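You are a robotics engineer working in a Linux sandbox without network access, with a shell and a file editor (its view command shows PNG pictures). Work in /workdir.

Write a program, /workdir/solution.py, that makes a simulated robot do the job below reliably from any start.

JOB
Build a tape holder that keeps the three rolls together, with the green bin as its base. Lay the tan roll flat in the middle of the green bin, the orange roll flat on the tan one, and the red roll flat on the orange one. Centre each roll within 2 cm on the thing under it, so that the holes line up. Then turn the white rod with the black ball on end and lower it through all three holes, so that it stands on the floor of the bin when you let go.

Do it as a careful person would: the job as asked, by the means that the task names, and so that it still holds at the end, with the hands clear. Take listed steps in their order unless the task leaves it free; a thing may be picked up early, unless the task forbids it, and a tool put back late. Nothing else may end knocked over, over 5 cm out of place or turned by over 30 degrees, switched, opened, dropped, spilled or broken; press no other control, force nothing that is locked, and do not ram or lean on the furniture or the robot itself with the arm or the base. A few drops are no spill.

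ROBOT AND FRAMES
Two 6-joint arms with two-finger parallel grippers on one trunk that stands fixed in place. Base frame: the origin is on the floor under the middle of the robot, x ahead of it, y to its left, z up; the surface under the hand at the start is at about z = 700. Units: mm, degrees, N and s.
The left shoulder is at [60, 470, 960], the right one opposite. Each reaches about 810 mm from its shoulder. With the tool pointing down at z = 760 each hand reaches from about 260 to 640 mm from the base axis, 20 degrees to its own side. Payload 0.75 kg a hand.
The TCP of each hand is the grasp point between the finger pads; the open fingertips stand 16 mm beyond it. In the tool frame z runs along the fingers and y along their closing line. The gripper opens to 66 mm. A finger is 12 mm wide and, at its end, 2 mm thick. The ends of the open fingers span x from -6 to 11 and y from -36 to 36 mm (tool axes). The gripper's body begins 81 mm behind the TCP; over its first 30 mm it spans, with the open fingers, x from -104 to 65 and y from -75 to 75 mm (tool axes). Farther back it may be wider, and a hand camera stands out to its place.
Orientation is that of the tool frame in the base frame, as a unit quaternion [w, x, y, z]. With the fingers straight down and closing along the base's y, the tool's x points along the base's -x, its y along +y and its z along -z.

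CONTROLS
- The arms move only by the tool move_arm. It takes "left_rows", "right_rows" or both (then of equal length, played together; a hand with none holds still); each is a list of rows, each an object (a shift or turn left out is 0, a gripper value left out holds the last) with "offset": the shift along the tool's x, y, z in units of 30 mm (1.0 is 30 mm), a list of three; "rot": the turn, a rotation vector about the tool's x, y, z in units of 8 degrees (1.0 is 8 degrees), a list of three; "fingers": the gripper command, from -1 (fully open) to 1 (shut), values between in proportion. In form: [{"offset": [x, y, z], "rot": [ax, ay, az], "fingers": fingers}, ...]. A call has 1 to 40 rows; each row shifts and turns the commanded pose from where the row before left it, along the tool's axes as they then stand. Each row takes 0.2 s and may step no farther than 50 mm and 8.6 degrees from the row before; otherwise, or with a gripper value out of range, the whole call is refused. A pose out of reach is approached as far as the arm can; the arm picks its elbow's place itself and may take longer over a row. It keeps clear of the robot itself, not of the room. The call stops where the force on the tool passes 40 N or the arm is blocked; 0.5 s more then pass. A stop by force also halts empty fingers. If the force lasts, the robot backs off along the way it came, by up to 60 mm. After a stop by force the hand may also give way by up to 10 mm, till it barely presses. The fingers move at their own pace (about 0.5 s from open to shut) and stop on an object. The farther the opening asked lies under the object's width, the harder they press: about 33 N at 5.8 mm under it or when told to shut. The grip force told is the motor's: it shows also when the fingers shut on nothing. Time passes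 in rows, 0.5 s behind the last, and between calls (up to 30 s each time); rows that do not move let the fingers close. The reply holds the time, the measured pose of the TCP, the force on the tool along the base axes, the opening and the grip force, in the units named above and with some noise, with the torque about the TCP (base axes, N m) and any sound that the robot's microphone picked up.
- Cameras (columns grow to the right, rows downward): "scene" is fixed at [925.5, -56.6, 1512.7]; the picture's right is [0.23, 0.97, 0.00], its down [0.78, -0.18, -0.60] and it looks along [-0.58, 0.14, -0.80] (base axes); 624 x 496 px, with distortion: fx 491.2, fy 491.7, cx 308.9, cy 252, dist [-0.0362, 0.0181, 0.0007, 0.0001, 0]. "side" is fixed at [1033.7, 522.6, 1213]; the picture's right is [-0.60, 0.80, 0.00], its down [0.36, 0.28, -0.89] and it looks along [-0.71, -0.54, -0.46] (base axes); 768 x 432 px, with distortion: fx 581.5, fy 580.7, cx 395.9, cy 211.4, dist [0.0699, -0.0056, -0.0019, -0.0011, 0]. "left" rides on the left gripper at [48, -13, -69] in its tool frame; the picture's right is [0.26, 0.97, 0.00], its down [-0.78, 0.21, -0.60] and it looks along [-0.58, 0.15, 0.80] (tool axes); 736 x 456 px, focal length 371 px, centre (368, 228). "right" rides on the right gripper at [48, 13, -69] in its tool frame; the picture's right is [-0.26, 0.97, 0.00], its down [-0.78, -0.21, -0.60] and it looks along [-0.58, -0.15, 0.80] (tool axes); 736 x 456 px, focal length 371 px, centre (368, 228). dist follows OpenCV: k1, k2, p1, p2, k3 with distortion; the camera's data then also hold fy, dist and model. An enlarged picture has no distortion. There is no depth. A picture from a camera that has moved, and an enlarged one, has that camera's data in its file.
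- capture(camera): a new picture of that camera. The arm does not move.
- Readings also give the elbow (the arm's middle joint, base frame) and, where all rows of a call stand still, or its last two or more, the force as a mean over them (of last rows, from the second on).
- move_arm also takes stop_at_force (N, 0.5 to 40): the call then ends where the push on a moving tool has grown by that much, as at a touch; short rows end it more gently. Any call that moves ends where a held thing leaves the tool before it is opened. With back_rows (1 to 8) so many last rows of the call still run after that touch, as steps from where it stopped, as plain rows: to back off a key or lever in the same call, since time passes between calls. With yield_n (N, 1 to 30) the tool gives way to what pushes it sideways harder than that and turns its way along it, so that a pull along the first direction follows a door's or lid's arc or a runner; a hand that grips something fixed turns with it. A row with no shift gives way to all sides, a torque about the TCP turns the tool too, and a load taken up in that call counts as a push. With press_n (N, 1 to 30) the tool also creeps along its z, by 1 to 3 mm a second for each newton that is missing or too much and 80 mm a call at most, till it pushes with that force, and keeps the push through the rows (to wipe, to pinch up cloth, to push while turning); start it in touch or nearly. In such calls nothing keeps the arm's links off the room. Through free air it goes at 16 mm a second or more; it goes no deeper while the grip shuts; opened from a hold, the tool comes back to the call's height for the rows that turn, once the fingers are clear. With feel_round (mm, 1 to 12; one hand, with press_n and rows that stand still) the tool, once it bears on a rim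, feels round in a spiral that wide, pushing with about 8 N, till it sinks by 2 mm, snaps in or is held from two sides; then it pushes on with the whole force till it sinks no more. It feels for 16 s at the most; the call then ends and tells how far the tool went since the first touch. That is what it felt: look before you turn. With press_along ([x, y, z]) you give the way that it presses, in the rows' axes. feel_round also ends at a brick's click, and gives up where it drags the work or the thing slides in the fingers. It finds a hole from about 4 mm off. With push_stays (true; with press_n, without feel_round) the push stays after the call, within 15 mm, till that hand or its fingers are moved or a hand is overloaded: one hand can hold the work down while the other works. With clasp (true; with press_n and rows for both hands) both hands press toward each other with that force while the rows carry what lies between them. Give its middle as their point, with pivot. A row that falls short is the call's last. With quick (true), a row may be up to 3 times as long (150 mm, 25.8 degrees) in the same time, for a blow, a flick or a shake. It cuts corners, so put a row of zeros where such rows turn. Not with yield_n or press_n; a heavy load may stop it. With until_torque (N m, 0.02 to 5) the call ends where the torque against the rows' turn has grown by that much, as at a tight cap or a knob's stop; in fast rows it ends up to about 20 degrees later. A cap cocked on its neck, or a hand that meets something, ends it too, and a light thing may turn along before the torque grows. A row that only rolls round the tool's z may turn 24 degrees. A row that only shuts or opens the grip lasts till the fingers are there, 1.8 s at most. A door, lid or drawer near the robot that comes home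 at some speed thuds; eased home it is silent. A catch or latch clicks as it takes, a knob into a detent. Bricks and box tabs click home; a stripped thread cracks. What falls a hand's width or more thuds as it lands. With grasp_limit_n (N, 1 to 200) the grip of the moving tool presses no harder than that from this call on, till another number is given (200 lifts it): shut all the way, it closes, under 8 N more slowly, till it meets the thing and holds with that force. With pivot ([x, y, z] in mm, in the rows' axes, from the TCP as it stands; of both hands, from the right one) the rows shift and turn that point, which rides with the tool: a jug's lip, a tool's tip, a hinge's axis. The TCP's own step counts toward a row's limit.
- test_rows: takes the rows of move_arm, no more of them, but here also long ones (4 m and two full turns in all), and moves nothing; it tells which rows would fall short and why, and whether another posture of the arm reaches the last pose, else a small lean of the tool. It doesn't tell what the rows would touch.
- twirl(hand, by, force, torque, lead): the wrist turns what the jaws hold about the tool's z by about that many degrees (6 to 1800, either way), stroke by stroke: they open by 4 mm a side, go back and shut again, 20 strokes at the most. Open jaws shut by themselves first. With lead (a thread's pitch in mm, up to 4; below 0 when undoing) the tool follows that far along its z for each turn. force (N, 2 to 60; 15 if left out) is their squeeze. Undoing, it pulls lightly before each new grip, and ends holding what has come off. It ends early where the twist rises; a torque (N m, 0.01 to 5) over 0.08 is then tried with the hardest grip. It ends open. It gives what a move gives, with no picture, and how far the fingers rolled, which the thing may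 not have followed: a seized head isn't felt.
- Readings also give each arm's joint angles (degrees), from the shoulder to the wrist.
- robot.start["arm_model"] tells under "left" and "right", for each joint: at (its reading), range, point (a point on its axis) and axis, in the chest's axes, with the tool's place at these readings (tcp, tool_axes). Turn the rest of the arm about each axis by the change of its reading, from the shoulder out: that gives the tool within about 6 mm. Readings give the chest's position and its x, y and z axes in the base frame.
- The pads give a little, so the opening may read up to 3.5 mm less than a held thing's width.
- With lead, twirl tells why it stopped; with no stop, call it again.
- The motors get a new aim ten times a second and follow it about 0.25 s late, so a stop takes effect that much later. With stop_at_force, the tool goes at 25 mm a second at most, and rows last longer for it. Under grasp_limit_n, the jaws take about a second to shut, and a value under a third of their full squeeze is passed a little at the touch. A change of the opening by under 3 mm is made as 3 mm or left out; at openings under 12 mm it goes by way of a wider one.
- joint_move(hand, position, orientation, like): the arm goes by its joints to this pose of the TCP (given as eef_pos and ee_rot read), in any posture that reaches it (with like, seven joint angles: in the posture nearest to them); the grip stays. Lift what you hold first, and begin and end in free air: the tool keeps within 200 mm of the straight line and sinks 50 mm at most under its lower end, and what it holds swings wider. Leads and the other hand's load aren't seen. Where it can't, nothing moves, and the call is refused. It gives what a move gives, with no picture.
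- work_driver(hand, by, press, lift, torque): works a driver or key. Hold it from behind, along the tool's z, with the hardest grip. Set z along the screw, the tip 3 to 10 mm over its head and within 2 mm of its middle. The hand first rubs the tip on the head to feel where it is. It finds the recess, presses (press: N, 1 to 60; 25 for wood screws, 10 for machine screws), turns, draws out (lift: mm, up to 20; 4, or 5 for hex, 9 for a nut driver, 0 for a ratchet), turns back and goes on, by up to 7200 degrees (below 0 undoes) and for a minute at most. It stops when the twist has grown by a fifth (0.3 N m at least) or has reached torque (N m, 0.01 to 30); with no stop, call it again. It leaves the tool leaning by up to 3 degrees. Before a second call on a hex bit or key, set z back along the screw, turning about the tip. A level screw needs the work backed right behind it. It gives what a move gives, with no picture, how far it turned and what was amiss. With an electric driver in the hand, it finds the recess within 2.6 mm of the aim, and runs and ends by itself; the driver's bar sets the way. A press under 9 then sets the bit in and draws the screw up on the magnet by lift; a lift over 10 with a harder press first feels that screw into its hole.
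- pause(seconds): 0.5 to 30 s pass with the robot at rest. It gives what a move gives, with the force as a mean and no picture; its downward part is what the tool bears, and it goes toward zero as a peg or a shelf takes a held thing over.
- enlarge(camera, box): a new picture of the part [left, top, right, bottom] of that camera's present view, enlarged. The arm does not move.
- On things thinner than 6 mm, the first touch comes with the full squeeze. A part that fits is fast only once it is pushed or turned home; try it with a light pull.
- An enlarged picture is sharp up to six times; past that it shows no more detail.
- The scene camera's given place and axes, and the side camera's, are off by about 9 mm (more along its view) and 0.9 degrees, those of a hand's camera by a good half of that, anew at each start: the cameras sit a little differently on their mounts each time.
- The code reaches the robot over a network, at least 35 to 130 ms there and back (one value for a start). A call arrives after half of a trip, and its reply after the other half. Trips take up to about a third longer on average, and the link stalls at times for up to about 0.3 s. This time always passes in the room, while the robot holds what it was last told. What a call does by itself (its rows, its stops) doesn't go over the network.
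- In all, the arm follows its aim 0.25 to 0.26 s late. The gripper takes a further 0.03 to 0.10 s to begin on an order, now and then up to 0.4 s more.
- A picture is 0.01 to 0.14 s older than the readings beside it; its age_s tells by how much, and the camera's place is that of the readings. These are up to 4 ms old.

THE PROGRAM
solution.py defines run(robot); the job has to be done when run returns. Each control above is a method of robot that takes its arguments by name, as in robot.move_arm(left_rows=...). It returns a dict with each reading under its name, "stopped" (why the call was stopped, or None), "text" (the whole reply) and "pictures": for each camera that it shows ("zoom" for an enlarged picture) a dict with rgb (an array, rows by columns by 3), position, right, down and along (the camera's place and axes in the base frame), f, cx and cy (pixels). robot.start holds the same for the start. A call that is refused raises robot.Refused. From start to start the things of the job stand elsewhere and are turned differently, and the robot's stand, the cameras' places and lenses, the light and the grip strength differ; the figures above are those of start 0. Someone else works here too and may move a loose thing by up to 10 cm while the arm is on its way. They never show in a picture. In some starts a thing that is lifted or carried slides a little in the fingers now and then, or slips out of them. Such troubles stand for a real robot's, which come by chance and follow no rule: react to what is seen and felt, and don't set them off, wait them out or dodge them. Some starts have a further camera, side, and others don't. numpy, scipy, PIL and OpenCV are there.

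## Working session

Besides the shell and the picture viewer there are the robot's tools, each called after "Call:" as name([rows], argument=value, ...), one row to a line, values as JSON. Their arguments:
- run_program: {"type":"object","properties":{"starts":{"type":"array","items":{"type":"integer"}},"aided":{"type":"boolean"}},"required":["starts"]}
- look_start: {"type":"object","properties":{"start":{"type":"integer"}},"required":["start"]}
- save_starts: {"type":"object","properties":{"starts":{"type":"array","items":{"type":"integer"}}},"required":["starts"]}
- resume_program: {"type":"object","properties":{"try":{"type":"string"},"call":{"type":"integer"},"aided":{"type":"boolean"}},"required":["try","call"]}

Start 0 reads:
time: 0.0
left_eef_pos: [403.1, 275.7, 967.5]
left_ee_rot: [-0.005, 0.002, 1.0, 0.004]
left_force: [-0.4, 0.5, -0.4]
left_moment: [-0.03, -0.03, -0.01]
left_width: 65.9
left_grip_force: 0.0
left_joint angles: [29.5, 9.3, 0.0, 96.0, 0.0, 75.4, 29.3]
left_elbow: [153.1, 417.0, 1245.9]
right_eef_pos: [284.8, -52.0, 910.2]
right_ee_rot: [-0.003, 0.0, 1.0, -0.006]
right_force: [-0.6, -1.4, -0.4]
right_moment: [0.0, -0.04, 0.0]
right_width: 65.9
right_grip_force: 0.0
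right_joint angles: [61.7, 27.4, 0.0, 79.9, 0.0, 73.5, 61.6]
right_elbow: [149.9, -302.0, 1198.9]
chest position: [-0.0, -0.1, 960.0]
chest axes: [[1.0, -0.0002, 0.0], [0.0002, 1.0, 0.0], [0.0, 0.0, 1.0]]
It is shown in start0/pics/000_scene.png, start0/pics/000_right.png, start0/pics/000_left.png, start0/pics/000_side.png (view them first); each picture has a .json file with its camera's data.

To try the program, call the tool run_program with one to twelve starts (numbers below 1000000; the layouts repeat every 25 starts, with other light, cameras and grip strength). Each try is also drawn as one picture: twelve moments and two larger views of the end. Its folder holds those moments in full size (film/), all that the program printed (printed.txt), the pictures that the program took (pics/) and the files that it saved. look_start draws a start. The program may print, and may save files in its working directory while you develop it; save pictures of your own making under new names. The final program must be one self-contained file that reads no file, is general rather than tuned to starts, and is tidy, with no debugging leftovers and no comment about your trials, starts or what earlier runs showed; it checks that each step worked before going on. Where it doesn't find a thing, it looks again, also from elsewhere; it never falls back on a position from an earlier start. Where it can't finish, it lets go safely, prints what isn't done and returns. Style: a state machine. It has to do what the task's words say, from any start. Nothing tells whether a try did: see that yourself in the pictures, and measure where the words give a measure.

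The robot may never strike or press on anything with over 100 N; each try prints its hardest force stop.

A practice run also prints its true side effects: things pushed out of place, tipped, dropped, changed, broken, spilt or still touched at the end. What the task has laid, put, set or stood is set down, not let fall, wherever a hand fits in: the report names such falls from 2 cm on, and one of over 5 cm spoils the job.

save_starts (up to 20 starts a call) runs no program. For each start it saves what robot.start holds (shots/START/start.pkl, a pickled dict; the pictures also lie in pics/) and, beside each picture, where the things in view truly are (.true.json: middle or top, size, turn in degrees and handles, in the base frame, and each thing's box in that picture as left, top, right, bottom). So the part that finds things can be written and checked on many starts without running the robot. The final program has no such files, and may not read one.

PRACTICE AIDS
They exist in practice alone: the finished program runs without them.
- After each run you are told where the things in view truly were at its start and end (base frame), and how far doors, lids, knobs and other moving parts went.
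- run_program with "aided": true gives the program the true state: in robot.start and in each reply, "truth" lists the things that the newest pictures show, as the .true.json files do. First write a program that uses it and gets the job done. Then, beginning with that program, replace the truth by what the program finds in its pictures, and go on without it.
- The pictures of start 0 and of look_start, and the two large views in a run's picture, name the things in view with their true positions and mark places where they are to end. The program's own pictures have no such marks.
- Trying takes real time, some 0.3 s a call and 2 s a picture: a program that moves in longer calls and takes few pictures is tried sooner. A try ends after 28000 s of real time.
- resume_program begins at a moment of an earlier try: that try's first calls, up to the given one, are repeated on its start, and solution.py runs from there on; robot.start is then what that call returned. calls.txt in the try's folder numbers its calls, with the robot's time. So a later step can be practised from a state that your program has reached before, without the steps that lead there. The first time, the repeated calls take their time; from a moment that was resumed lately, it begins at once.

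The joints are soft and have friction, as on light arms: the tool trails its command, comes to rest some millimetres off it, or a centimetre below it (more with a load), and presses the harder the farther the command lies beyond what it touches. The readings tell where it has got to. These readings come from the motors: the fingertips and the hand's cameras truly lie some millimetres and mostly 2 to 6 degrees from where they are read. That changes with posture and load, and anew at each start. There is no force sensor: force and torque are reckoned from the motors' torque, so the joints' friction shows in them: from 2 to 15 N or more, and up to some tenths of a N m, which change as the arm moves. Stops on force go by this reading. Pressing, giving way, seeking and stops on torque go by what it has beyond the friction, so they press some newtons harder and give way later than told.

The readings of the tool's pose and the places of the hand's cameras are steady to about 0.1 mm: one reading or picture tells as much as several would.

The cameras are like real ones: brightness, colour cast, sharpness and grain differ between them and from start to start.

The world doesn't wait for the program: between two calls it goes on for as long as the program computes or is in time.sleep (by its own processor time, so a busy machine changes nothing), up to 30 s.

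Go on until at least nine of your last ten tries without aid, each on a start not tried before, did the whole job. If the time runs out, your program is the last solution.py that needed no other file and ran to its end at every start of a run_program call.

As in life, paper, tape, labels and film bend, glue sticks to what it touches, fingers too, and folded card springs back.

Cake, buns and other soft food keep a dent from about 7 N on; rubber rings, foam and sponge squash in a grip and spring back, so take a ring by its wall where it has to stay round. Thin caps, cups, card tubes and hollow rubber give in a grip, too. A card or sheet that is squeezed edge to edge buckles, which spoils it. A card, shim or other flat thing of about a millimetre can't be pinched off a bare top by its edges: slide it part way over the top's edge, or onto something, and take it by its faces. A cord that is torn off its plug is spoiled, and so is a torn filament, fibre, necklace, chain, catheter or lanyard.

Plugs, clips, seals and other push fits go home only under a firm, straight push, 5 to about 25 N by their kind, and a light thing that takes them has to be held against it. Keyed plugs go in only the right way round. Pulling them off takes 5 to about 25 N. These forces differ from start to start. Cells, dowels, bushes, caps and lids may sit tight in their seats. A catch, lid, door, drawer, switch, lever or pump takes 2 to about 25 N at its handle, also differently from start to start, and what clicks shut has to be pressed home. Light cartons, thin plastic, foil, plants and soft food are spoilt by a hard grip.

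```bash
cd /workdir && ls -laR . | head -50 && cat start0/pics/*.json && nproc && free -g && python3 -V && python3 -c "import cv2, scipy, numpy; print(cv2.__version__, scipy.__version__, numpy.__version__)"
```

```text
.:
total 16
drwxr-xr-x  4 agent agent 4096 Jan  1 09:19 .
drwxr-xr-x 22 root  root  4096 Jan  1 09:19 ..
drwxr-xr-x  2 agent agent 4096 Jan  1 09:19 pics
drwxr-xr-x  3 agent agent 4096 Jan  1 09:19 start0

./pics:
total 8
drwxr-xr-x 2 agent agent 4096 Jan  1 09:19 .
drwxr-xr-x 4 agent agent 4096 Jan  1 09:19 ..

./start0:
total 12
drwxr-xr-x 3 agent agent 4096 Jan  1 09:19 .
drwxr-xr-x 4 agent agent 4096 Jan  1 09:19 ..
drwxr-xr-x 2 agent agent 4096 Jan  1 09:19 pics

./start0/pics:
total 1692
drwxr-xr-x 2 agent agent   4096 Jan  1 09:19 .
drwxr-xr-x 3 agent agent   4096 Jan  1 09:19 ..
-rw-r--r-- 1 agent agent    194 Jan  1  1970 000_left.json
-rw-r--r-- 1 agent agent 431782 Jan  1  1970 000_left.png
-rw-r--r-- 1 agent agent    195 Jan  1  1970 000_right.json
-rw-r--r-- 1 agent agent 431945 Jan  1  1970 000_right.png
-rw-r--r-- 1 agent agent    270 Jan  1  1970 000_scene.json
-rw-r--r-- 1 agent agent 365484 Jan  1  1970 000_scene.png
-rw-r--r-- 1 agent agent    277 Jan  1  1970 000_side.json
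-rw-r--r-- 1 agent agent 467553 Jan  1  1970 000_side.png
{"position": [355.4, 263.3, 1036.8], "right": [-0.2527, 0.9675, 0.0097], "down": [0.7826, 0.1985, 0.59], "along": [0.5689, 0.1566, -0.8073], "f": 370.9, "cx": 368.0, "cy": 228.0, "age_s": 0.107}{"position": [236.5, -39.0, 980.0], "right": [0.2557, 0.9666, -0.013], "down": [0.7794, -0.1982, 0.5944], "along": [0.572, -0.1621, -0.8041], "f": 370.9, "cx": 368.0, "cy": 228.0, "age_s": 0.083}{"position": [925.5, -56.6, 1512.7], "right": [0.2285, 0.9736, 0.0], "down": [0.78, -0.183, -0.5985], "along": [-0.5826, 0.1367, -0.8011], "f": 491.2, "cx": 308.9, "cy": 252.0, "fy": 491.7, "dist": [-0.0362, 0.0181, 0.0007, 0.0001, 0], "model": "radial", "age_s": 0.093}{"position": [1033.7, 522.6, 1213.0], "right": [-0.6033, 0.7975, 0.0], "down": [0.3643, 0.2756, -0.8896], "along": [-0.7095, -0.5367, -0.4568], "f": 581.5, "cx": 395.9, "cy": 211.4, "fy": 580.7, "dist": [0.0699, -0.0056, -0.0019, -0.0011, 0], "model": "radial", "age_s": 0.086}2
               total        used        free      shared  buff/cache   available
Mem:               3           0           3           0           0           3
Swap:              0           0           0
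Python 3.13.15
4.12.0 1.16.1 2.3.5
```

View /workdir/start0/pics/000_scene.png

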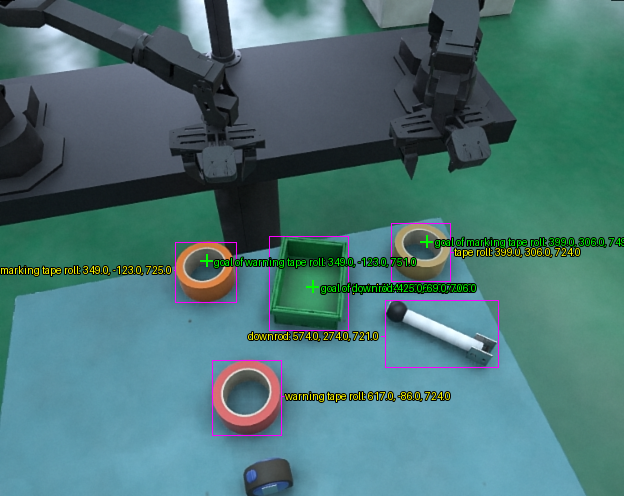

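View /workdir/start0/pics/000_right.png

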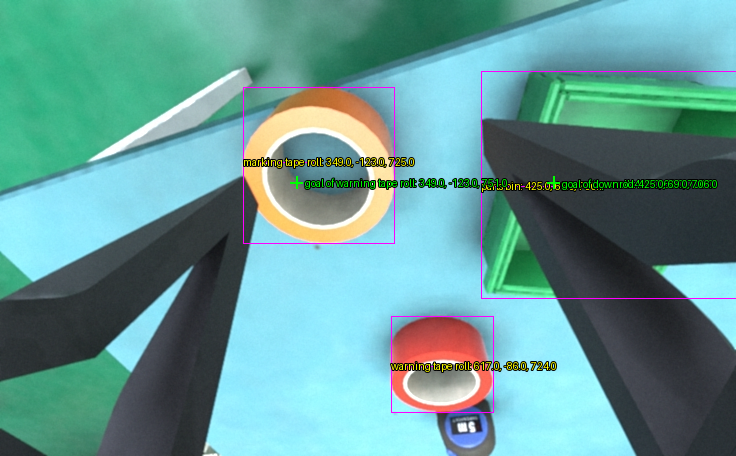

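View /workdir/start0/pics/000_left.png

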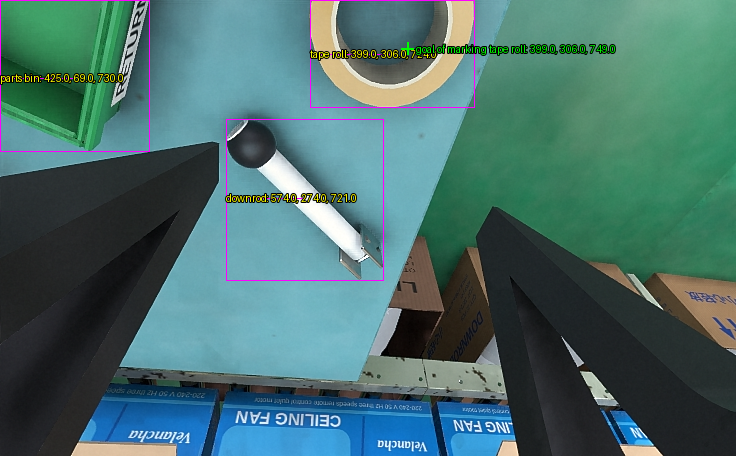

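View /workdir/start0/pics/000_side.png

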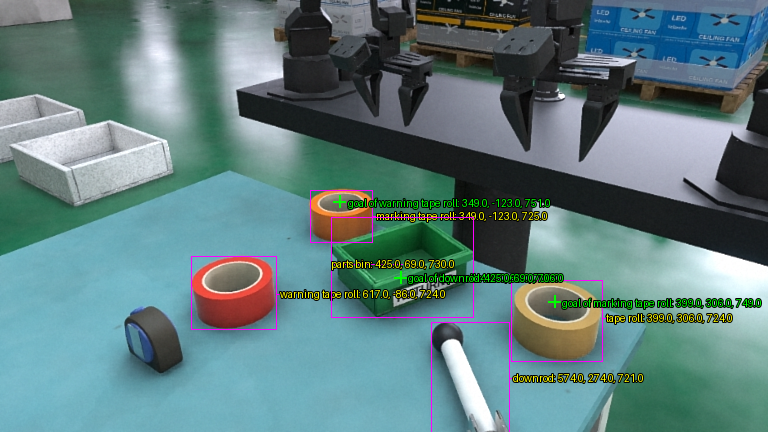

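Call:
save_starts(starts=[0,1,2,3,4,5,6,7,8,9,10,11,12])

```text
shots/0: start.pkl, pics/000_scene.true.json, pics/000_right.true.json, pics/000_left.true.json, pics/000_side.true.json
shots/1: start.pkl, pics/000_scene.true.json, pics/000_right.true.json, pics/000_left.true.json, pics/000_side.true.json
shots/2: start.pkl, pics/000_scene.true.json, pics/000_right.true.json, pics/000_left.true.json, pics/000_side.true.json
shots/3: start.pkl, pics/000_scene.true.json, pics/000_right.true.json, pics/000_left.true.json, pics/000_side.true.json
shots/4: start.pkl, pics/000_scene.true.json, pics/000_right.true.json, pics/000_left.true.json, pics/000_side.true.json
shots/5: start.pkl, pics/000_scene.true.json, pics/000_right.true.json, pics/000_left.true.json, pics/000_side.true.json
shots/6: start.pkl, pics/000_scene.true.json, pics/000_right.true.json, pics/000_left.true.json, pics/000_side.true.json
shots/7: start.pkl, pics/000_scene.true.json, pics/000_right.true.json, pics/000_left.true.json, pics/000_side.true.json
shots/8: start.pkl, pics/000_scene.true.json, pics/000_right.true.json, pics/000_left.true.json, pics/000_side.true.json
shots/9: start.pkl, pics/000_scene.true.json, pics/000_right.true.json, pics/000_left.true.json, pics/000_side.true.json
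shots/10: start.pkl, pics/000_scene.true.json, pics/000_right.true.json, pics/000_left.true.json, pics/000_side.true.json
shots/11: start.pkl, pics/000_scene.true.json, pics/000_right.true.json, pics/000_left.true.json, pics/000_side.true.json
shots/12: start.pkl, pics/000_scene.true.json, pics/000_right.true.json, pics/000_left.true.json, pics/000_side.true.json
```

```bash
cd /workdir && ls -R shots/0 && cat shots/0/pics/000_scene.true.json && python3 -c "
import pickle
s=pickle.load(open('shots/0/start.pkl','rb'))
for k,v in s.items():
    if k=='pictures':
        for c,p in v.items():
            print(c,{a:(b.shape if hasattr(b,'shape') else b) for a,b in p.items()})
    else: print(k,repr(v))
"
```

```text
shots/0:
pics
start.pkl

shots/0/pics:
000_left.json
000_left.png
000_left.true.json
000_right.json
000_right.png
000_right.true.json
000_scene.json
000_scene.png
000_scene.true.json
000_side.json
000_side.png
000_side.true.json
{"time_s": 0.0, "things": [{"name": "tape roll", "centre": [399.0, 306.0, 724.0], "size": [110.0, 105.0, 48.0], "yaw": 146.0, "tilt": 0, "foot_top_z": [700.0, 748.0], "box": [391, 223, 450, 281]}, {"name": "first green parts bin", "top": [425.0, 69.0, 706.0], "size": [144.0, 104.0], "yaw": 160.0}, {"name": "marking tape roll", "centre": [349.0, -123.0, 725.0], "size": [110.0, 105.0, 50.0], "yaw": 112.0, "tilt": 0, "foot_top_z": [700.0, 750.0], "box": [175, 242, 236, 302]}, {"name": "warning tape roll", "centre": [617.0, -86.0, 724.0], "size": [110.0, 105.0, 48.0], "yaw": 74.0, "tilt": 0, "foot_top_z": [700.0, 748.0], "box": [212, 360, 281, 435]}, {"name": "downrod", "centre": [574.0, 274.0, 721.0], "size": [200.0, 42.0, 42.0], "yaw": -132.0, "tilt": 0, "foot_top_z": [700.0, 742.0], "box": [385, 300, 498, 367]}, {"name": "parts bin", "centre":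 [425.0, 69.0, 730.0], "size": [172.0, 132.0, 60.0], "yaw": 160.0, "tilt": 0, "foot_top_z": [700.0, 760.0], "box": [269, 236, 348, 330]}]}stopped None
text 'time: 0.0\nleft_eef_pos: [403.1, 275.7, 967.5]\nleft_ee_rot: [-0.005, 0.002, 1.0, 0.004]\nleft_force: [-0.4, 0.5, -0.4]\nleft_moment: [-0.03, -0.03, -0.01]\nleft_width: 65.9\nleft_grip_force: 0.0\nleft_joint angles: [29.5, 9.3, 0.0, 96.0, 0.0, 75.4, 29.3]\nleft_elbow: [153.1, 417.0, 1245.9]\nright_eef_pos: [284.8, -52.0, 910.2]\nright_ee_rot: [-0.003, 0.0, 1.0, -0.006]\nright_force: [-0.6, -1.4, -0.4]\nright_moment: [0.0, -0.04, 0.0]\nright_width: 65.9\nright_grip_force: 0.0\nright_joint angles: [61.7, 27.4, 0.0, 79.9, 0.0, 73.5, 61.6]\nright_elbow: [149.9, -302.0, 1198.9]\nchest position: [-0.0, -0.1, 960.0]\nchest axes: [[1.0, -0.0002, 0.0], [0.0002, 1.0, 0.0], [0.0, 0.0, 1.0]]'
time 0.0
left_eef_pos [403.1, 275.7, 967.5]
left_ee_rot [-0.005, 0.002, 1.0, 0.004]
left_force [-0.4, 0.5, -0.4]
left_moment [-0.03, -0.03, -0.01]
left_width 65.9
left_grip_force 0.0
left_joint angles [29.5, 9.3, 0.0, 96.0, 0.0, 75.4, 29.3]
left_elbow [153.1, 417.0, 1245.9]
right_eef_pos [284.8, -52.0, 910.2]
right_ee_rot [-0.003, 0.0, 1.0, -0.006]
right_force [-0.6, -1.4, -0.4]
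right_moment [0.0, -0.04, 0.0]
right_width 65.9
right_grip_force 0.0
right_joint angles [61.7, 27.4, 0.0, 79.9, 0.0, 73.5, 61.6]
right_elbow [149.9, -302.0, 1198.9]
chest position [-0.0, -0.1, 960.0]
chest axes [[1.0, -0.0002, 0.0], [0.0002, 1.0, 0.0], [0.0, 0.0, 1.0]]
scene {'position': (3,), 'right': (3,), 'down': (3,), 'along': (3,), 'f': 491.2, 'cx': 308.9, 'cy': 252.0, 'fy': 491.7, 'dist': (5,), 'model': 'radial', 'age_s': 0.093, 'rgb': (496, 624, 3)}
right {'position': (3,), 'right': (3,), 'down': (3,), 'along': (3,), 'f': 370.9, 'cx': 368.0, 'cy': 228.0, 'age_s': 0.083, 'rgb': (456, 736, 3)}
left {'position': (3,), 'right': (3,), 'down': (3,), 'along': (3,), 'f': 370.9, 'cx': 368.0, 'cy': 228.0, 'age_s': 0.107, 'rgb': (456, 736, 3)}
side {'position': (3,), 'right': (3,), 'down': (3,), 'along': (3,), 'f': 581.5, 'cx': 395.9, 'cy': 211.4, 'fy': 580.7, 'dist': (5,), 'model': 'radial', 'age_s': 0.086, 'rgb': (432, 768, 3)}
arm_model {'left': {'at': [29.53, 9.3, 0.0, 96.0, -0.05, 75.44, 29.35], 'range': [[-175.0, 175.0], [-104.0, 70.0], [0.0, 0.0], [2.0, 178.0], [-175.0, 175.0], [-105.0, 126.0], [-175.0, 175.0]], 'point': [[60.0, 470.0, -48.1], [60.0, 470.0, 0.0], [60.0, 470.0, 0.0], [153.3, 417.1, 286.4], [321.2, 322.1, 233.7], [405.1, 274.5, 207.3], [404.0, 275.3, 102.5]], 'axis': [[0.0, 0.0, -1.0], [0.4929, 0.8701, 0.0], [0.0, 0.0, 0.0], [0.4929, 0.8701, 0.0], [-0.8393, 0.4754, 0.2639], [0.4931, 0.87, 0.0008], [0.0108, -0.0071, 0.9999]], 'slides': [False, False, False, False, False, False, False], 'tcp': [403.0, 275.9, 7.5], 'tool_axes': [[-0.9999, 0.0026, 0.01], [0.0027, 1.0, 0.007], [-0.01, 0.0071, -0.9999]]}, 'right': {'at': [61.74, 27.39, 0.0, 79.87, 0.01, 73.51, 61.64], 'range': [[-175.0, 175.0], [-104.0, 70.0], [0.0, 0.0], [2.0, 178.0], [-175.0, 175.0], [-105.0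, 126.0], [-175.0, 175.0]], 'point': [[60.0, -470.0, -48.0], [60.0, -470.0, 0.0], [60.0, -470.0, 0.0], [150.4, -301.9, 239.0], [240.8, -133.6, 179.6], [286.1, -49.5, 149.9], [285.4, -50.8, 45.2]], 'axis': [[0.0, 0.0, 1.0], [-0.8808, 0.4735, 0.0], [0.0, 0.0, 0.0], [-0.8808, 0.4735, 0.0], [0.4522, 0.8411, -0.2968], [-0.8807, 0.4736, 0.0002], [-0.0066, -0.0118, -0.9999]], 'slides': [False, False, False, False, False, False, False], 'tcp': [284.8, -51.9, -49.8], 'tool_axes': [[-1.0, -0.0007, 0.0058], [-0.0008, 0.9999, -0.0118], [-0.0058, -0.0118, -0.9999]]}}
```

Call:
save_starts(starts=[13,14,15,16,17,18,19,20,21,22,23,24,25,26,27,28,29,30,31,32])

```text
shots/13: start.pkl, pics/000_scene.true.json, pics/000_right.true.json, pics/000_left.true.json, pics/000_side.true.json
shots/14: start.pkl, pics/000_scene.true.json, pics/000_right.true.json, pics/000_left.true.json, pics/000_side.true.json
shots/15: start.pkl, pics/000_scene.true.json, pics/000_right.true.json, pics/000_left.true.json, pics/000_side.true.json
shots/16: start.pkl, pics/000_scene.true.json, pics/000_right.true.json, pics/000_left.true.json, pics/000_side.true.json
shots/17: start.pkl, pics/000_scene.true.json, pics/000_right.true.json, pics/000_left.true.json, pics/000_side.true.json
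shots/18: start.pkl, pics/000_scene.true.json, pics/000_right.true.json, pics/000_left.true.json, pics/000_side.true.json
shots/19: start.pkl, pics/000_scene.true.json, pics/000_right.true.json, pics/000_left.true.json, pics/000_side.true.json
shots/20: start.pkl, pics/000_scene.true.json, pics/000_right.true.json, pics/000_left.true.json, pics/000_side.true.json
shots/21: start.pkl, pics/000_scene.true.json, pics/000_right.true.json, pics/000_left.true.json, pics/000_side.true.json
shots/22: start.pkl, pics/000_scene.true.json, pics/000_right.true.json, pics/000_left.true.json, pics/000_side.true.json
shots/23: start.pkl, pics/000_scene.true.json, pics/000_right.true.json, pics/000_left.true.json, pics/000_side.true.json
shots/24: start.pkl, pics/000_scene.true.json, pics/000_right.true.json, pics/000_left.true.json, pics/000_side.true.json
shots/25: start.pkl, pics/000_scene.true.json, pics/000_right.true.json, pics/000_left.true.json, pics/000_side.true.json
shots/26: start.pkl, pics/000_scene.true.json, pics/000_right.true.json, pics/000_left.true.json, pics/000_side.true.json
shots/27: start.pkl, pics/000_scene.true.json, pics/000_right.true.json, pics/000_left.true.json, pics/000_side.true.json
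shots/28: start.pkl, pics/000_scene.true.json, pics/000_right.true.json, pics/000_left.true.json, pics/000_side.true.json
shots/29: start.pkl, pics/000_scene.true.json, pics/000_right.true.json, pics/000_left.true.json, pics/000_side.true.json
shots/30: start.pkl, pics/000_scene.true.json, pics/000_right.true.json, pics/000_left.true.json, pics/000_side.true.json
shots/31: start.pkl, pics/000_scene.true.json, pics/000_right.true.json, pics/000_left.true.json, pics/000_side.true.json
shots/32: start.pkl, pics/000_scene.true.json, pics/000_right.true.json, pics/000_left.true.json, pics/000_side.true.json
```

```bash
cd /workdir && mkdir -p dev && cat > dev/summ.py <<'E'
import pickle,json,glob,numpy as np,cv2
for i in range(33):
    s=pickle.load(open(f'shots/{i}/start.pkl','rb'))
    T={}
    for f in glob.glob(f'shots/{i}/pics/*.true.json'):
        for t in json.load(open(f))['things']: T[t['name']]=t
    print(i,list(s['pictures']), 'L',s['left_eef_pos'],'R',s['right_eef_pos'],s['chest position'], s['pictures']['scene']['position'],s['pictures']['scene']['rgb'].shape,s['pictures']['scene']['f'])
    for n,t in sorted(T.items()):
        print('    ',n,t.get('centre',t.get('top')),t['size'],t['yaw'],t.get('foot_top_z'))
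ims=[]
for i in range(25):
    s=pickle.load(open(f'shots/{i}/start.pkl','rb'))
    im=s['pictures']['scene']['rgb'][:,:,::-1].copy()
    im=cv2.resize(im,(624,496))
    cv2.putText(im,str(i),(10,30),0,1,(0,255,255),2)
    ims.append(im)
while len(ims)%9: ims.append(ims[0]*0)
for k in range(3):
    cv2.imwrite(f'dev/m{k}.png',np.vstack([np.hstack(ims[k*9+r*3:k*9+r*3+3]) for r in range(3)]))
E
python3 dev/summ.py
```

```text
0 ['scene', 'right', 'left', 'side'] L [403.1, 275.7, 967.5] R [284.8, -52.0, 910.2] [-0.0, -0.1, 960.0] [ 925.5  -56.6 1512.7] (496, 624, 3) 491.2
     downrod [574.0, 274.0, 721.0] [200.0, 42.0, 42.0] -132.0 [700.0, 742.0]
     first green parts bin [425.0, 69.0, 706.0] [144.0, 104.0] 160.0 None
     marking tape roll [349.0, -123.0, 725.0] [110.0, 105.0, 50.0] 112.0 [700.0, 750.0]
     parts bin [425.0, 69.0, 730.0] [172.0, 132.0, 60.0] 160.0 [700.0, 760.0]
     tape roll [399.0, 306.0, 724.0] [110.0, 105.0, 48.0] 146.0 [700.0, 748.0]
     warning tape roll [617.0, -86.0, 724.0] [110.0, 105.0, 48.0] 74.0 [700.0, 748.0]
1 ['scene', 'right', 'left', 'side'] L [361.3, 209.9, 962.7] R [333.6, -118.7, 1007.4] [0.0, 0.0, 960.0] [ 861.6  499.2 1457.6] (496, 624, 3) 552.2
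     downrod [575.0, 143.0, 721.0] [200.0, 42.0, 42.0] 134.0 [700.0, 742.0]
     first green parts bin [330.0, 23.0, 706.0] [144.0, 104.0] -90.0 None
     marking tape roll [305.0, -136.0, 725.0] [110.0, 105.0, 50.0] -173.0 [700.0, 750.0]
     parts bin [330.0, 23.0, 730.0] [172.0, 132.0, 60.0] -90.0 [700.0, 760.0]
     tape roll [312.0, 306.0, 724.0] [110.0, 105.0, 48.0] -58.0 [700.0, 748.0]
     warning tape roll [566.0, -196.0, 724.0] [110.0, 105.0, 48.0] -22.0 [700.0, 748.0]
2 ['scene', 'right', 'left', 'side'] L [397.8, 128.9, 966.4] R [366.2, -202.1, 982.4] [0.2, -0.3, 960.0] [ 853.1 -285.4 1579.4] (496, 624, 3) 439.8
     downrod [569.0, 204.0, 721.0] [200.0, 42.0, 42.0] 153.0 [700.0, 742.0]
     first green parts bin [368.0, -39.0, 706.0] [144.0, 104.0] -102.0 None
     marking tape roll [367.0, -300.0, 725.0] [110.0, 105.0, 50.0] -89.0 [700.0, 750.0]
     parts bin [368.0, -39.0, 730.0] [172.0, 132.0, 60.0] -102.0 [700.0, 760.0]
     tape roll [379.0, 184.0, 724.0] [110.0, 105.0, 48.0] -48.0 [700.0, 748.0]
     warning tape roll [625.0, -288.0, 724.0] [110.0, 105.0, 48.0] 0.0 [700.0, 748.0]
3 ['scene', 'right', 'left', 'side'] L [366.0, 203.3, 1016.2] R [340.1, -96.5, 974.7] [-0.1, -0.1, 959.9] [ 864.2  452.2 1349.4] (496, 624, 3) 577.4
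     downrod [511.0, 257.0, 721.0] [200.0, 42.0, 42.0] 128.0 [700.0, 742.0]
     first green parts bin [326.0, 55.0, 706.0] [144.0, 104.0] 6.0 None
     marking tape roll [349.0, -133.0, 725.0] [110.0, 105.0, 50.0] -54.0 [700.0, 750.0]
     parts bin [326.0, 55.0, 730.0] [172.0, 132.0, 60.0] 6.0 [700.0, 760.0]
     tape measure [700.0, -137.0, 733.0] [72.0, 32.0, 67.0] -90.0 [700.0, 767.0]
     tape roll [344.0, 265.0, 724.0] [110.0, 105.0, 48.0] -168.0 [700.0, 748.0]
     warning tape roll [539.0, -66.0, 724.0] [110.0, 105.0, 48.0] -21.0 [700.0, 748.0]
4 ['scene', 'right', 'left', 'side'] L [350.6, 51.8, 1019.2] R [424.5, -220.2, 935.0] [-0.1, 0.0, 960.0] [ 902.4  -44.5 1549.8] (496, 624, 3) 631.7
     downrod [546.0, 131.0, 721.0] [200.0, 42.0, 42.0] 90.0 [700.0, 742.0]
     first green parts bin [385.0, -70.0, 706.0] [144.0, 104.0] -154.0 None
     marking tape roll [362.0, -262.0, 725.0] [110.0, 105.0, 50.0] 94.0 [700.0, 750.0]
     parts bin [385.0, -70.0, 730.0] [172.0, 132.0, 60.0] -154.0 [700.0, 760.0]
     tape measure [750.0, -294.0, 733.0] [72.0, 32.0, 67.0] -90.0 [700.0, 767.0]
     tape roll [384.0, 119.0, 724.0] [110.0, 105.0, 48.0] 151.0 [700.0, 748.0]
     warning tape roll [551.0, -300.0, 724.0] [110.0, 105.0, 48.0] -125.0 [700.0, 748.0]
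5 ['scene', 'right', 'left', 'side'] L [410.0, 215.4, 970.4] R [337.2, -107.4, 1040.5] [-0.1, 0.1, 960.0] [ 783.2  665.9 1332.8] (496, 624, 3) 568.3
     downrod [470.0, 298.0, 721.0] [200.0, 42.0, 42.0] -74.0 [700.0, 742.0]
     first green parts bin [475.0, 81.0, 706.0] [144.0, 104.0] -172.0 None
     marking tape roll [376.0, -215.0, 725.0] [110.0, 105.0, 50.0] 157.0 [700.0, 750.0]
     parts bin [475.0, 81.0, 730.0] [172.0, 132.0, 60.0] -172.0 [700.0, 760.0]
     tape roll [324.0, 312.0, 724.0] [110.0, 105.0, 48.0] 49.0 [700.0, 748.0]
     warning tape roll [562.0, -197.0, 724.0] [110.0, 105.0, 48.0] 96.0 [700.0, 748.0]
6 ['scene', 'right', 'left', 'side'] L [329.1, 131.4, 1013.4] R [337.5, -105.7, 1007.2] [0.0, -0.1, 960.2] [1253.   130.9 1687.8] (496, 624, 3) 640.0
     downrod [502.0, 178.0, 721.0] [200.0, 42.0, 42.0] -64.0 [700.0, 742.0]
     first green parts bin [330.0, 8.0, 706.0] [144.0, 104.0] -90.0 None
     marking tape roll [308.0, -236.0, 725.0] [110.0, 105.0, 50.0] -148.0 [700.0, 750.0]
     parts bin [330.0, 8.0, 730.0] [172.0, 132.0, 60.0] -90.0 [700.0, 760.0]
     tape roll [333.0, 260.0, 724.0] [110.0, 105.0, 48.0] -134.0 [700.0, 748.0]
     warning tape roll [573.0, -192.0, 724.0] [110.0, 105.0, 48.0] -56.0 [700.0, 748.0]
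7 ['scene', 'right', 'left', 'side'] L [406.1, 100.0, 936.5] R [369.3, -195.7, 1025.4] [0.0, 0.0, 959.9] [ 826.3  498.9 1336.7] (496, 624, 3) 515.9
     downrod [573.0, 91.0, 721.0] [200.0, 42.0, 42.0] 82.0 [700.0, 742.0]
     first green parts bin [389.0, -45.0, 706.0] [144.0, 104.0] -90.0 None
     marking tape roll [356.0, -311.0, 725.0] [110.0, 105.0, 50.0] 156.0 [700.0, 750.0]
     parts bin [389.0, -45.0, 730.0] [172.0, 132.0, 60.0] -90.0 [700.0, 760.0]
     tape roll [365.0, 148.0, 724.0] [110.0, 105.0, 48.0] -118.0 [700.0, 748.0]
     warning tape roll [636.0, -235.0, 724.0] [110.0, 105.0, 48.0] -63.0 [700.0, 748.0]
8 ['scene', 'right', 'left', 'side'] L [390.4, 247.7, 931.9] R [325.4, -139.9, 1010.8] [-0.1, -0.1, 960.0] [1101.4 -315.6 1753.3] (496, 624, 3) 640.0
     downrod [572.0, 146.0, 721.0] [200.0, 42.0, 42.0] -105.0 [700.0, 742.0]
     first green parts bin [430.0, 61.0, 706.0] [144.0, 104.0] -90.0 None
     marking tape roll [437.0, -198.0, 725.0] [110.0, 105.0, 50.0] 26.0 [700.0, 750.0]
     parts bin [430.0, 61.0, 730.0] [172.0, 132.0, 60.0] -90.0 [700.0, 760.0]
     tape roll [435.0, 275.0, 724.0] [110.0, 105.0, 48.0] 42.0 [700.0, 748.0]
     warning tape roll [581.0, -180.0, 724.0] [110.0, 105.0, 48.0] -2.0 [700.0, 748.0]
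9 ['scene', 'right', 'left', 'side'] L [338.3, 347.0, 970.6] R [289.6, -2.8, 935.4] [-0.1, 0.1, 960.2] [ 865.6 -362.5 1347.9] (496, 624, 3) 479.6
     downrod [522.0, 314.0, 721.0] [200.0, 42.0, 42.0] 16.0 [700.0, 742.0]
     first green parts bin [339.0, 145.0, 706.0] [144.0, 104.0] 94.0 None
     marking tape roll [376.0, -38.0, 725.0] [110.0, 105.0, 50.0] -29.0 [700.0, 750.0]
     parts bin [339.0, 145.0, 730.0] [172.0, 132.0, 60.0] 94.0 [700.0, 760.0]
     tape roll [343.0, 408.0, 724.0] [110.0, 105.0, 48.0] 174.0 [700.0, 748.0]
     warning tape roll [568.0, -78.0, 724.0] [110.0, 105.0, 48.0] 12.0 [700.0, 748.0]
10 ['scene', 'right', 'left', 'side'] L [290.1, -6.2, 1033.6] R [406.1, -441.3, 934.5] [0.2, -0.1, 959.9] [ 907.3  370.1 1288.5] (496, 624, 3) 560.1
     downrod [453.0, 111.0, 721.0] [200.0, 42.0, 42.0] -10.0 [700.0, 742.0]
     first green parts bin [463.0, -202.0, 706.0] [144.0, 104.0] 41.0 None
     marking tape roll [354.0, -408.0, 725.0] [110.0, 105.0, 50.0] -72.0 [700.0, 750.0]
     parts bin [463.0, -202.0, 730.0] [172.0, 132.0, 60.0] 41.0 [700.0, 760.0]
     tape measure [750.0, -391.0, 733.0] [72.0, 32.0, 67.0] -90.0 [700.0, 767.0]
     tape roll [370.0, -11.0, 724.0] [110.0, 105.0, 48.0] -90.0 [700.0, 748.0]
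     warning tape roll [543.0, -430.0, 724.0] [110.0, 105.0, 48.0] 73.0 [700.0, 748.0]
11 ['scene', 'right', 'left', 'side'] L [376.8, 180.2, 976.1] R [340.4, -96.0, 1010.3] [-0.0, -0.1, 960.2] [ 682.5 -443.9 1466.4] (496, 624, 3) 475.3
     downrod [571.0, 242.0, 721.0] [200.0, 42.0, 42.0] -92.0 [700.0, 742.0]
     first green parts bin [344.0, 70.0, 706.0] [144.0, 104.0] -91.0 None
     marking tape roll [418.0, -220.0, 725.0] [110.0, 105.0, 50.0] -14.0 [700.0, 750.0]
     parts bin [344.0, 70.0, 730.0] [172.0, 132.0, 60.0] -91.0 [700.0, 760.0]
     tape roll [344.0, 288.0, 724.0] [110.0, 105.0, 48.0] 106.0 [700.0, 748.0]
     warning tape roll [552.0, -67.0, 724.0] [110.0, 105.0, 48.0] -175.0 [700.0, 748.0]
12 ['scene', 'right', 'left', 'side'] L [327.3, 137.0, 1039.4] R [328.1, -132.0, 1039.8] [-0.0, 0.0, 960.1] [ 849.   704.6 1702. ] (496, 624, 3) 640.0
     downrod [580.0, 131.0, 721.0] [200.0, 42.0, 42.0] 166.0 [700.0, 742.0]
     first green parts bin [380.0, -44.0, 706.0] [144.0, 104.0] -90.0 None
     marking tape roll [397.0, -245.0, 725.0] [110.0, 105.0, 50.0] -76.0 [700.0, 750.0]
     parts bin [380.0, -44.0, 730.0] [172.0, 132.0, 60.0] -90.0 [700.0, 760.0]
     tape roll [374.0, 233.0, 724.0] [110.0, 105.0, 48.0] -12.0 [700.0, 748.0]
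     warning tape roll [541.0, -88.0, 724.0] [110.0, 105.0, 48.0] -177.0 [700.0, 748.0]
13 ['scene', 'right', 'left', 'side'] L [476.8, 327.4, 988.3] R [282.6, -62.3, 942.3] [0.1, 0.0, 960.0] [ 992.3   75.8 1465.9] (496, 624, 3) 509.7
     downrod [613.0, 279.0, 721.0] [200.0, 42.0, 42.0] -145.0 [700.0, 742.0]
     first green parts bin [380.0, 71.0, 706.0] [144.0, 104.0] -90.0 None
     marking tape roll [443.0, -215.0, 725.0] [110.0, 105.0, 50.0] -70.0 [700.0, 750.0]
     parts bin [380.0, 71.0, 730.0] [172.0, 132.0, 60.0] -90.0 [700.0, 760.0]
     tape roll [367.0, 306.0, 724.0] [110.0, 105.0, 48.0] -157.0 [700.0, 748.0]
     warning tape roll [554.0, 13.0, 724.0] [110.0, 105.0, 48.0] -151.0 [700.0, 748.0]
14 ['scene', 'right', 'left', 'side'] L [384.2, 232.5, 965.4] R [398.5, -124.0, 941.9] [-0.1, 0.1, 960.1] [ 875.  -225.8 1495.9] (496, 624, 3) 469.6
     downrod [615.0, 233.0, 721.0] [200.0, 42.0, 42.0] 61.0 [700.0, 742.0]
     first green parts bin [420.0, 57.0, 706.0] [144.0, 104.0] -1.0 None
     marking tape roll [411.0, -166.0, 725.0] [110.0, 105.0, 50.0] 84.0 [700.0, 750.0]
     parts bin [420.0, 57.0, 730.0] [172.0, 132.0, 60.0] -1.0 [700.0, 760.0]
     tape roll [412.0, 281.0, 724.0] [110.0, 105.0, 48.0] 153.0 [700.0, 748.0]
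     warning tape roll [587.0, -120.0, 724.0] [110.0, 105.0, 48.0] 143.0 [700.0, 748.0]
15 ['scene', 'right', 'left', 'side'] L [372.2, 190.1, 965.6] R [397.8, -127.5, 945.2] [0.1, -0.0, 960.0] [ 806.5  359.8 1541.3] (496, 624, 3) 465.5
     downrod [547.0, 303.0, 721.0] [200.0, 42.0, 42.0] 160.0 [700.0, 742.0]
     first green parts bin [489.0, 41.0, 706.0] [144.0, 104.0] -171.0 None
     marking tape roll [355.0, -197.0, 725.0] [110.0, 105.0, 50.0] 121.0 [700.0, 750.0]
     parts bin [489.0, 41.0, 730.0] [172.0, 132.0, 60.0] -171.0 [700.0, 760.0]
     tape measure [750.0, -182.0, 733.0] [72.0, 32.0, 67.0] -90.0 [700.0, 767.0]
     tape roll [378.0, 328.0, 724.0] [110.0, 105.0, 48.0] 91.0 [700.0, 748.0]
     warning tape roll [579.0, -148.0, 724.0] [110.0, 105.0, 48.0] 17.0 [700.0, 748.0]
16 ['scene', 'right', 'left', 'side'] L [384.3, 164.3, 961.7] R [325.1, -141.1, 1014.8] [-0.1, 0.0, 960.1] [ 892.3  285.4 1603.7] (496, 624, 3) 539.5
     downrod [618.0, 190.0, 721.0] [200.0, 42.0, 42.0] -71.0 [700.0, 742.0]
     first green parts bin [337.0, 43.0, 706.0] [144.0, 104.0] 77.0 None
     marking tape roll [392.0, -187.0, 725.0] [110.0, 105.0, 50.0] -19.0 [700.0, 750.0]
     parts bin [337.0, 43.0, 730.0] [172.0, 132.0, 60.0] 77.0 [700.0, 760.0]
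     tape roll [378.0, 346.0, 724.0] [110.0, 105.0, 48.0] 66.0 [700.0, 748.0]
     warning tape roll [583.0, -249.0, 724.0] [110.0, 105.0, 48.0] -119.0 [700.0, 748.0]
17 ['scene', 'right', 'left', 'side'] L [468.3, 262.3, 940.8] R [388.2, -154.2, 935.9] [0.1, 0.2, 959.9] [ 934.7  125.9 1539.9] (496, 624, 3) 563.6
     downrod [556.0, 221.0, 721.0] [200.0, 42.0, 42.0] 52.0 [700.0, 742.0]
     first green parts bin [368.0, 17.0, 706.0] [144.0, 104.0] -10.0 None
     marking tape roll [365.0, -192.0, 725.0] [110.0, 105.0, 50.0] 147.0 [700.0, 750.0]
     parts bin [368.0, 17.0, 730.0] [172.0, 132.0, 60.0] -10.0 [700.0, 760.0]
     tape measure [750.0, -173.0, 733.0] [72.0, 32.0, 67.0] -90.0 [700.0, 767.0]
     tape roll [390.0, 288.0, 724.0] [110.0, 105.0, 48.0] 100.0 [700.0, 748.0]
     warning tape roll [586.0, -176.0, 724.0] [110.0, 105.0, 48.0] 38.0 [700.0, 748.0]
18 ['scene', 'right', 'left', 'side'] L [356.1, 219.9, 1008.1] R [396.1, -132.4, 948.1] [0.1, -0.1, 960.1] [1084.  -193.8 1346.4] (496, 624, 3) 526.9
     downrod [544.0, 306.0, 721.0] [200.0, 42.0, 42.0] 27.0 [700.0, 742.0]
     first green parts bin [370.0, 84.0, 706.0] [144.0, 104.0] -99.0 None
     marking tape roll [374.0, -132.0, 725.0] [110.0, 105.0, 50.0] 115.0 [700.0, 750.0]
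     parts bin [370.0, 84.0, 730.0] [172.0, 132.0, 60.0] -99.0 [700.0, 760.0]
     tape measure [750.0, -134.0, 733.0] [72.0, 32.0, 67.0] -90.0 [700.0, 767.0]
     tape roll [353.0, 296.0, 724.0] [110.0, 105.0, 48.0] 106.0 [700.0, 748.0]
     warning tape roll [584.0, -211.0, 724.0] [110.0, 105.0, 48.0] -166.0 [700.0, 748.0]
19 ['scene', 'right', 'left', 'side'] L [348.0, 64.5, 1000.8] R [369.3, -196.8, 1039.6] [0.1, -0.2, 960.0] [ 835.1 -424.8 1525.5] (496, 624, 3) 448.0
     downrod [578.0, 28.0, 721.0] [200.0, 42.0, 42.0] 4.0 [700.0, 742.0]
     first green parts bin [367.0, -51.0, 706.0] [144.0, 104.0] 4.0 None
     marking tape roll [358.0, -229.0, 725.0] [110.0, 105.0, 50.0] -4.0 [700.0, 750.0]
     parts bin [367.0, -51.0, 730.0] [172.0, 132.0, 60.0] 4.0 [700.0, 760.0]
     tape roll [398.0, 150.0, 724.0] [110.0, 105.0, 48.0] -9.0 [700.0, 748.0]
     warning tape roll [548.0, -337.0, 724.0] [110.0, 105.0, 48.0] -125.0 [700.0, 748.0]
20 ['scene', 'right', 'left', 'side'] L [436.8, 403.0, 941.4] R [343.6, -84.6, 985.9] [-0.0, -0.2, 959.9] [ 912.8 -435.  1311.1] (496, 624, 3) 547.6
     downrod [533.0, 297.0, 721.0] [200.0, 42.0, 42.0] 19.0 [700.0, 742.0]
     marking tape roll [310.0, -180.0, 725.0] [110.0, 105.0, 50.0] 41.0 [700.0, 750.0]
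     parts bin [318.0, 108.0, 730.0] [172.0, 132.0, 60.0] -169.0 [700.0, 760.0]
     tape measure [700.0, -107.0, 733.0] [72.0, 32.0, 67.0] -90.0 [700.0, 767.0]
     tape roll [318.0, 326.0, 724.0] [110.0, 105.0, 48.0] -93.0 [700.0, 748.0]
     warning tape roll [505.0, -56.0, 724.0] [110.0, 105.0, 48.0] -142.0 [700.0, 748.0]
21 ['scene', 'right', 'left', 'side'] L [377.6, 179.5, 994.0] R [326.9, -136.2, 1013.1] [0.0, 0.0, 960.0] [ 795.  -487.7 1419.2] (496, 624, 3) 462.5
     downrod [603.0, 230.0, 721.0] [200.0, 42.0, 42.0] -145.0 [700.0, 742.0]
     first green parts bin [348.0, 50.0, 706.0] [144.0, 104.0] -90.0 None
     marking tape roll [362.0, -125.0, 725.0] [110.0, 105.0, 50.0] 8.0 [700.0, 750.0]
     parts bin [348.0, 50.0, 730.0] [172.0, 132.0, 60.0] -90.0 [700.0, 760.0]
     tape roll [351.0, 218.0, 724.0] [110.0, 105.0, 48.0] 104.0 [700.0, 748.0]
     warning tape roll [527.0, -233.0, 724.0] [110.0, 105.0, 48.0] 31.0 [700.0, 748.0]
22 ['scene', 'right', 'left', 'side'] L [336.0, 113.1, 1028.8] R [375.9, -182.9, 948.9] [0.0, 0.0, 960.0] [ 883.5  526.2 1361.4] (496, 624, 3) 542.2
     downrod [559.0, 91.0, 721.0] [200.0, 42.0, 42.0] -99.0 [700.0, 742.0]
     first green parts bin [403.0, -4.0, 706.0] [144.0, 104.0] -179.0 None
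     marking tape roll [307.0, -153.0, 725.0] [110.0, 105.0, 50.0] 169.0 [700.0, 750.0]
     parts bin [403.0, -4.0, 730.0] [172.0, 132.0, 60.0] -179.0 [700.0, 760.0]
     tape measure [700.0, -243.0, 733.0] [72.0, 32.0, 67.0] -90.0 [700.0, 767.0]
     tape roll [346.0, 248.0, 724.0] [110.0, 105.0, 48.0] 154.0 [700.0, 748.0]
     warning tape roll [577.0, -253.0, 724.0] [110.0, 105.0, 48.0] 74.0 [700.0, 748.0]
23 ['scene', 'right', 'left', 'side'] L [347.0, 70.4, 992.2] R [437.3, -307.2, 1018.8] [-0.0, 0.1, 959.9] [ 761.6  508.6 1352.1] (496, 624, 3) 546.3
     downrod [614.0, 161.0, 721.0] [200.0, 42.0, 42.0] 142.0 [700.0, 742.0]
     first green parts bin [430.0, -62.0, 706.0] [144.0, 104.0] -90.0 None
     marking tape roll [391.0, -242.0, 725.0] [110.0, 105.0, 50.0] -2.0 [700.0, 750.0]
     parts bin [430.0, -62.0, 730.0] [172.0, 132.0, 60.0] -90.0 [700.0, 760.0]
     tape roll [434.0, 119.0, 724.0] [110.0, 105.0, 48.0] 91.0 [700.0, 748.0]
     warning tape roll [550.0, -263.0, 724.0] [110.0, 105.0, 48.0] 98.0 [700.0, 748.0]
24 ['scene', 'right', 'left', 'side'] L [398.5, 125.8, 930.9] R [381.7, -170.6, 953.6] [0.1, 0.1, 960.0] [ 814.3  442.4 1431.4] (496, 624, 3) 483.6
     downrod [567.0, 233.0, 721.0] [200.0, 42.0, 42.0] -81.0 [700.0, 742.0]
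     first green parts bin [330.0, 11.0, 706.0] [144.0, 104.0] 163.0 None
     marking tape roll [337.0, -217.0, 725.0] [110.0, 105.0, 50.0] 97.0 [700.0, 750.0]
     parts bin [330.0, 11.0, 730.0] [172.0, 132.0, 60.0] 163.0 [700.0, 760.0]
     tape measure [700.0, -204.0, 733.0] [72.0, 32.0, 67.0] -90.0 [700.0, 767.0]
     tape roll [332.0, 191.0, 724.0] [110.0, 105.0, 48.0] 139.0 [700.0, 748.0]
     warning tape roll [478.0, -252.0, 724.0] [110.0, 105.0, 48.0] -113.0 [700.0, 748.0]
25 ['scene', 'right', 'left', 'side'] L [468.8, 309.3, 978.9] R [286.0, -44.2, 942.7] [-0.2, -0.0, 960.0] [1041.7  424.8 1298.5] (496, 624, 3) 610.8
     downrod [574.0, 274.0, 721.0] [200.0, 42.0, 42.0] -132.0 [700.0, 742.0]
     first green parts bin [425.0, 69.0, 706.0] [144.0, 104.0] 160.0 None
     marking tape roll [349.0, -123.0, 725.0] [110.0, 105.0, 50.0] 112.0 [700.0, 750.0]
     parts bin [425.0, 69.0, 730.0] [172.0, 132.0, 60.0] 160.0 [700.0, 760.0]
     tape roll [399.0, 306.0, 724.0] [110.0, 105.0, 48.0] 146.0 [700.0, 748.0]
     warning tape roll [617.0, -86.0, 724.0] [110.0, 105.0, 48.0] 75.0 [700.0, 748.0]
26 ['scene', 'right', 'left', 'side'] L [354.3, 222.1, 1035.5] R [329.7, -129.5, 1010.8] [-0.0, 0.0, 960.0] [ 801.3 -431.4 1468.9] (496, 624, 3) 436.7
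     downrod [575.0, 143.0, 721.0] [200.0, 42.0, 42.0] 134.0 [700.0, 742.0]
     first green parts bin [330.0, 23.0, 706.0] [144.0, 104.0] -90.0 None
     marking tape roll [305.0, -136.0, 725.0] [110.0, 105.0, 50.0] -173.0 [700.0, 750.0]
     parts bin [330.0, 23.0, 730.0] [172.0, 132.0, 60.0] -90.0 [700.0, 760.0]
     tape roll [312.0, 306.0, 724.0] [110.0, 105.0, 48.0] -58.0 [700.0, 748.0]
     warning tape roll [566.0, -196.0, 724.0] [110.0, 105.0, 48.0] -22.0 [700.0, 748.0]
27 ['scene', 'right', 'left', 'side'] L [400.5, 119.0, 942.5] R [400.6, -258.6, 963.2] [-0.1, 0.1, 960.1] [ 997.3  442.  1823.4] (496, 624, 3) 640.0
     downrod [569.0, 204.0, 721.0] [200.0, 42.0, 42.0] 153.0 [700.0, 742.0]
     first green parts bin [368.0, -39.0, 706.0] [144.0, 104.0] -102.0 None
     marking tape roll [367.0, -300.0, 725.0] [110.0, 105.0, 50.0] -89.0 [700.0, 750.0]
     parts bin [368.0, -39.0, 730.0] [172.0, 132.0, 60.0] -102.0 [700.0, 760.0]
     tape measure [750.0, -262.0, 733.0] [72.0, 32.0, 67.0] -90.0 [700.0, 767.0]
     tape roll [379.0, 184.0, 724.0] [110.0, 105.0, 48.0] -48.0 [700.0, 748.0]
     warning tape roll [625.0, -288.0, 724.0] [110.0, 105.0, 48.0] 0.0 [700.0, 748.0]
28 ['scene', 'right', 'left', 'side'] L [361.1, 211.9, 1039.3] R [347.6, -65.0, 988.9] [-0.1, 0.2, 960.0] [ 753.9 -354.3 1417.4] (496, 624, 3) 474.6
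     downrod [511.0, 257.0, 721.0] [200.0, 42.0, 42.0] 128.0 [700.0, 742.0]
     first green parts bin [326.0, 55.0, 706.0] [144.0, 104.0] 6.0 None
     marking tape roll [349.0, -133.0, 725.0] [110.0, 105.0, 50.0] -54.0 [700.0, 750.0]
     parts bin [326.0, 55.0, 730.0] [172.0, 132.0, 60.0] 6.0 [700.0, 760.0]
     tape measure [700.0, -137.0, 733.0] [72.0, 32.0, 67.0] -90.0 [700.0, 767.0]
     tape roll [344.0, 265.0, 724.0] [110.0, 105.0, 48.0] -168.0 [700.0, 748.0]
     warning tape roll [539.0, -66.0, 724.0] [110.0, 105.0, 48.0] -21.0 [700.0, 748.0]
29 ['scene', 'right', 'left', 'side'] L [346.8, 71.5, 988.9] R [410.3, -274.6, 933.6] [0.1, 0.1, 960.0] [1117.   -91.3 1297.3] (496, 624, 3) 592.2
     downrod [546.0, 131.0, 721.0] [200.0, 42.0, 42.0] 90.0 [700.0, 742.0]
     first green parts bin [385.0, -70.0, 706.0] [144.0, 104.0] -153.0 None
     marking tape roll [362.0, -262.0, 725.0] [110.0, 105.0, 50.0] 95.0 [700.0, 750.0]
     parts bin [385.0, -70.0, 730.0] [172.0, 132.0, 60.0] -153.0 [700.0, 760.0]
     tape measure [750.0, -294.0, 733.0] [72.0, 32.0, 67.0] -90.0 [700.0, 767.0]
     tape roll [384.0, 119.0, 724.0] [110.0, 105.0, 48.0] 151.0 [700.0, 748.0]
     warning tape roll [551.0, -300.0, 724.0] [110.0, 105.0, 48.0] -125.0 [700.0, 748.0]
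30 ['scene', 'right', 'left', 'side'] L [395.2, 283.5, 957.0] R [407.8, -88.7, 933.6] [0.1, -0.1, 959.9] [ 643.9 -367.9 1584.5] (496, 624, 3) 416.2
     downrod [470.0, 298.0, 721.0] [200.0, 42.0, 42.0] -74.0 [700.0, 742.0]
     first green parts bin [475.0, 81.0, 706.0] [144.0, 104.0] -172.0 None
     marking tape roll [376.0, -215.0, 725.0] [110.0, 105.0, 50.0] 157.0 [700.0, 750.0]
     parts bin [475.0, 81.0, 730.0] [172.0, 132.0, 60.0] -172.0 [700.0, 760.0]
     tape measure [700.0, -143.0, 733.0] [72.0, 32.0, 67.0] -90.0 [700.0, 767.0]
     tape roll [324.0, 312.0, 724.0] [110.0, 105.0, 48.0] 49.0 [700.0, 748.0]
     warning tape roll [562.0, -197.0, 724.0] [110.0, 105.0, 48.0] 96.0 [700.0, 748.0]
31 ['scene', 'right', 'left', 'side'] L [424.0, 227.3, 986.3] R [368.7, -197.2, 1035.7] [-0.0, -0.1, 960.2] [ 783.5  632.1 1304.2] (496, 624, 3) 542.5
     downrod [502.0, 178.0, 721.0] [200.0, 42.0, 42.0] -64.0 [700.0, 742.0]
     first green parts bin [330.0, 8.0, 706.0] [144.0, 104.0] -90.0 None
     marking tape roll [308.0, -236.0, 725.0] [110.0, 105.0, 50.0] -148.0 [700.0, 750.0]
     parts bin [330.0, 8.0, 730.0] [172.0, 132.0, 60.0] -90.0 [700.0, 760.0]
     tape roll [333.0, 260.0, 724.0] [110.0, 105.0, 48.0] -134.0 [700.0, 748.0]
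     warning tape roll [573.0, -192.0, 724.0] [110.0, 105.0, 48.0] -56.0 [700.0, 748.0]
32 ['scene', 'right', 'left', 'side'] L [349.0, 61.4, 1032.7] R [403.7, -303.0, 961.2] [-0.1, 0.2, 959.8] [ 386.2  618.6 1359.8] (496, 624, 3) 620.5
     downrod [573.0, 91.0, 721.0] [200.0, 42.0, 42.0] 82.0 [700.0, 742.0]
     first green parts bin [389.0, -45.0, 706.0] [144.0, 104.0] -90.0 None
     marking tape roll [356.0, -311.0, 725.0] [110.0, 105.0, 50.0] 156.0 [700.0, 750.0]
     parts bin [389.0, -45.0, 730.0] [172.0, 132.0, 60.0] -90.0 [700.0, 760.0]
     tape measure [750.0, -270.0, 733.0] [72.0, 32.0, 67.0] -90.0 [700.0, 767.0]
     tape roll [365.0, 148.0, 724.0] [110.0, 105.0, 48.0] -118.0 [700.0, 748.0]
     warning tape roll [636.0, -235.0, 724.0] [110.0, 105.0, 48.0] -63.0 [700.0, 748.0]
```

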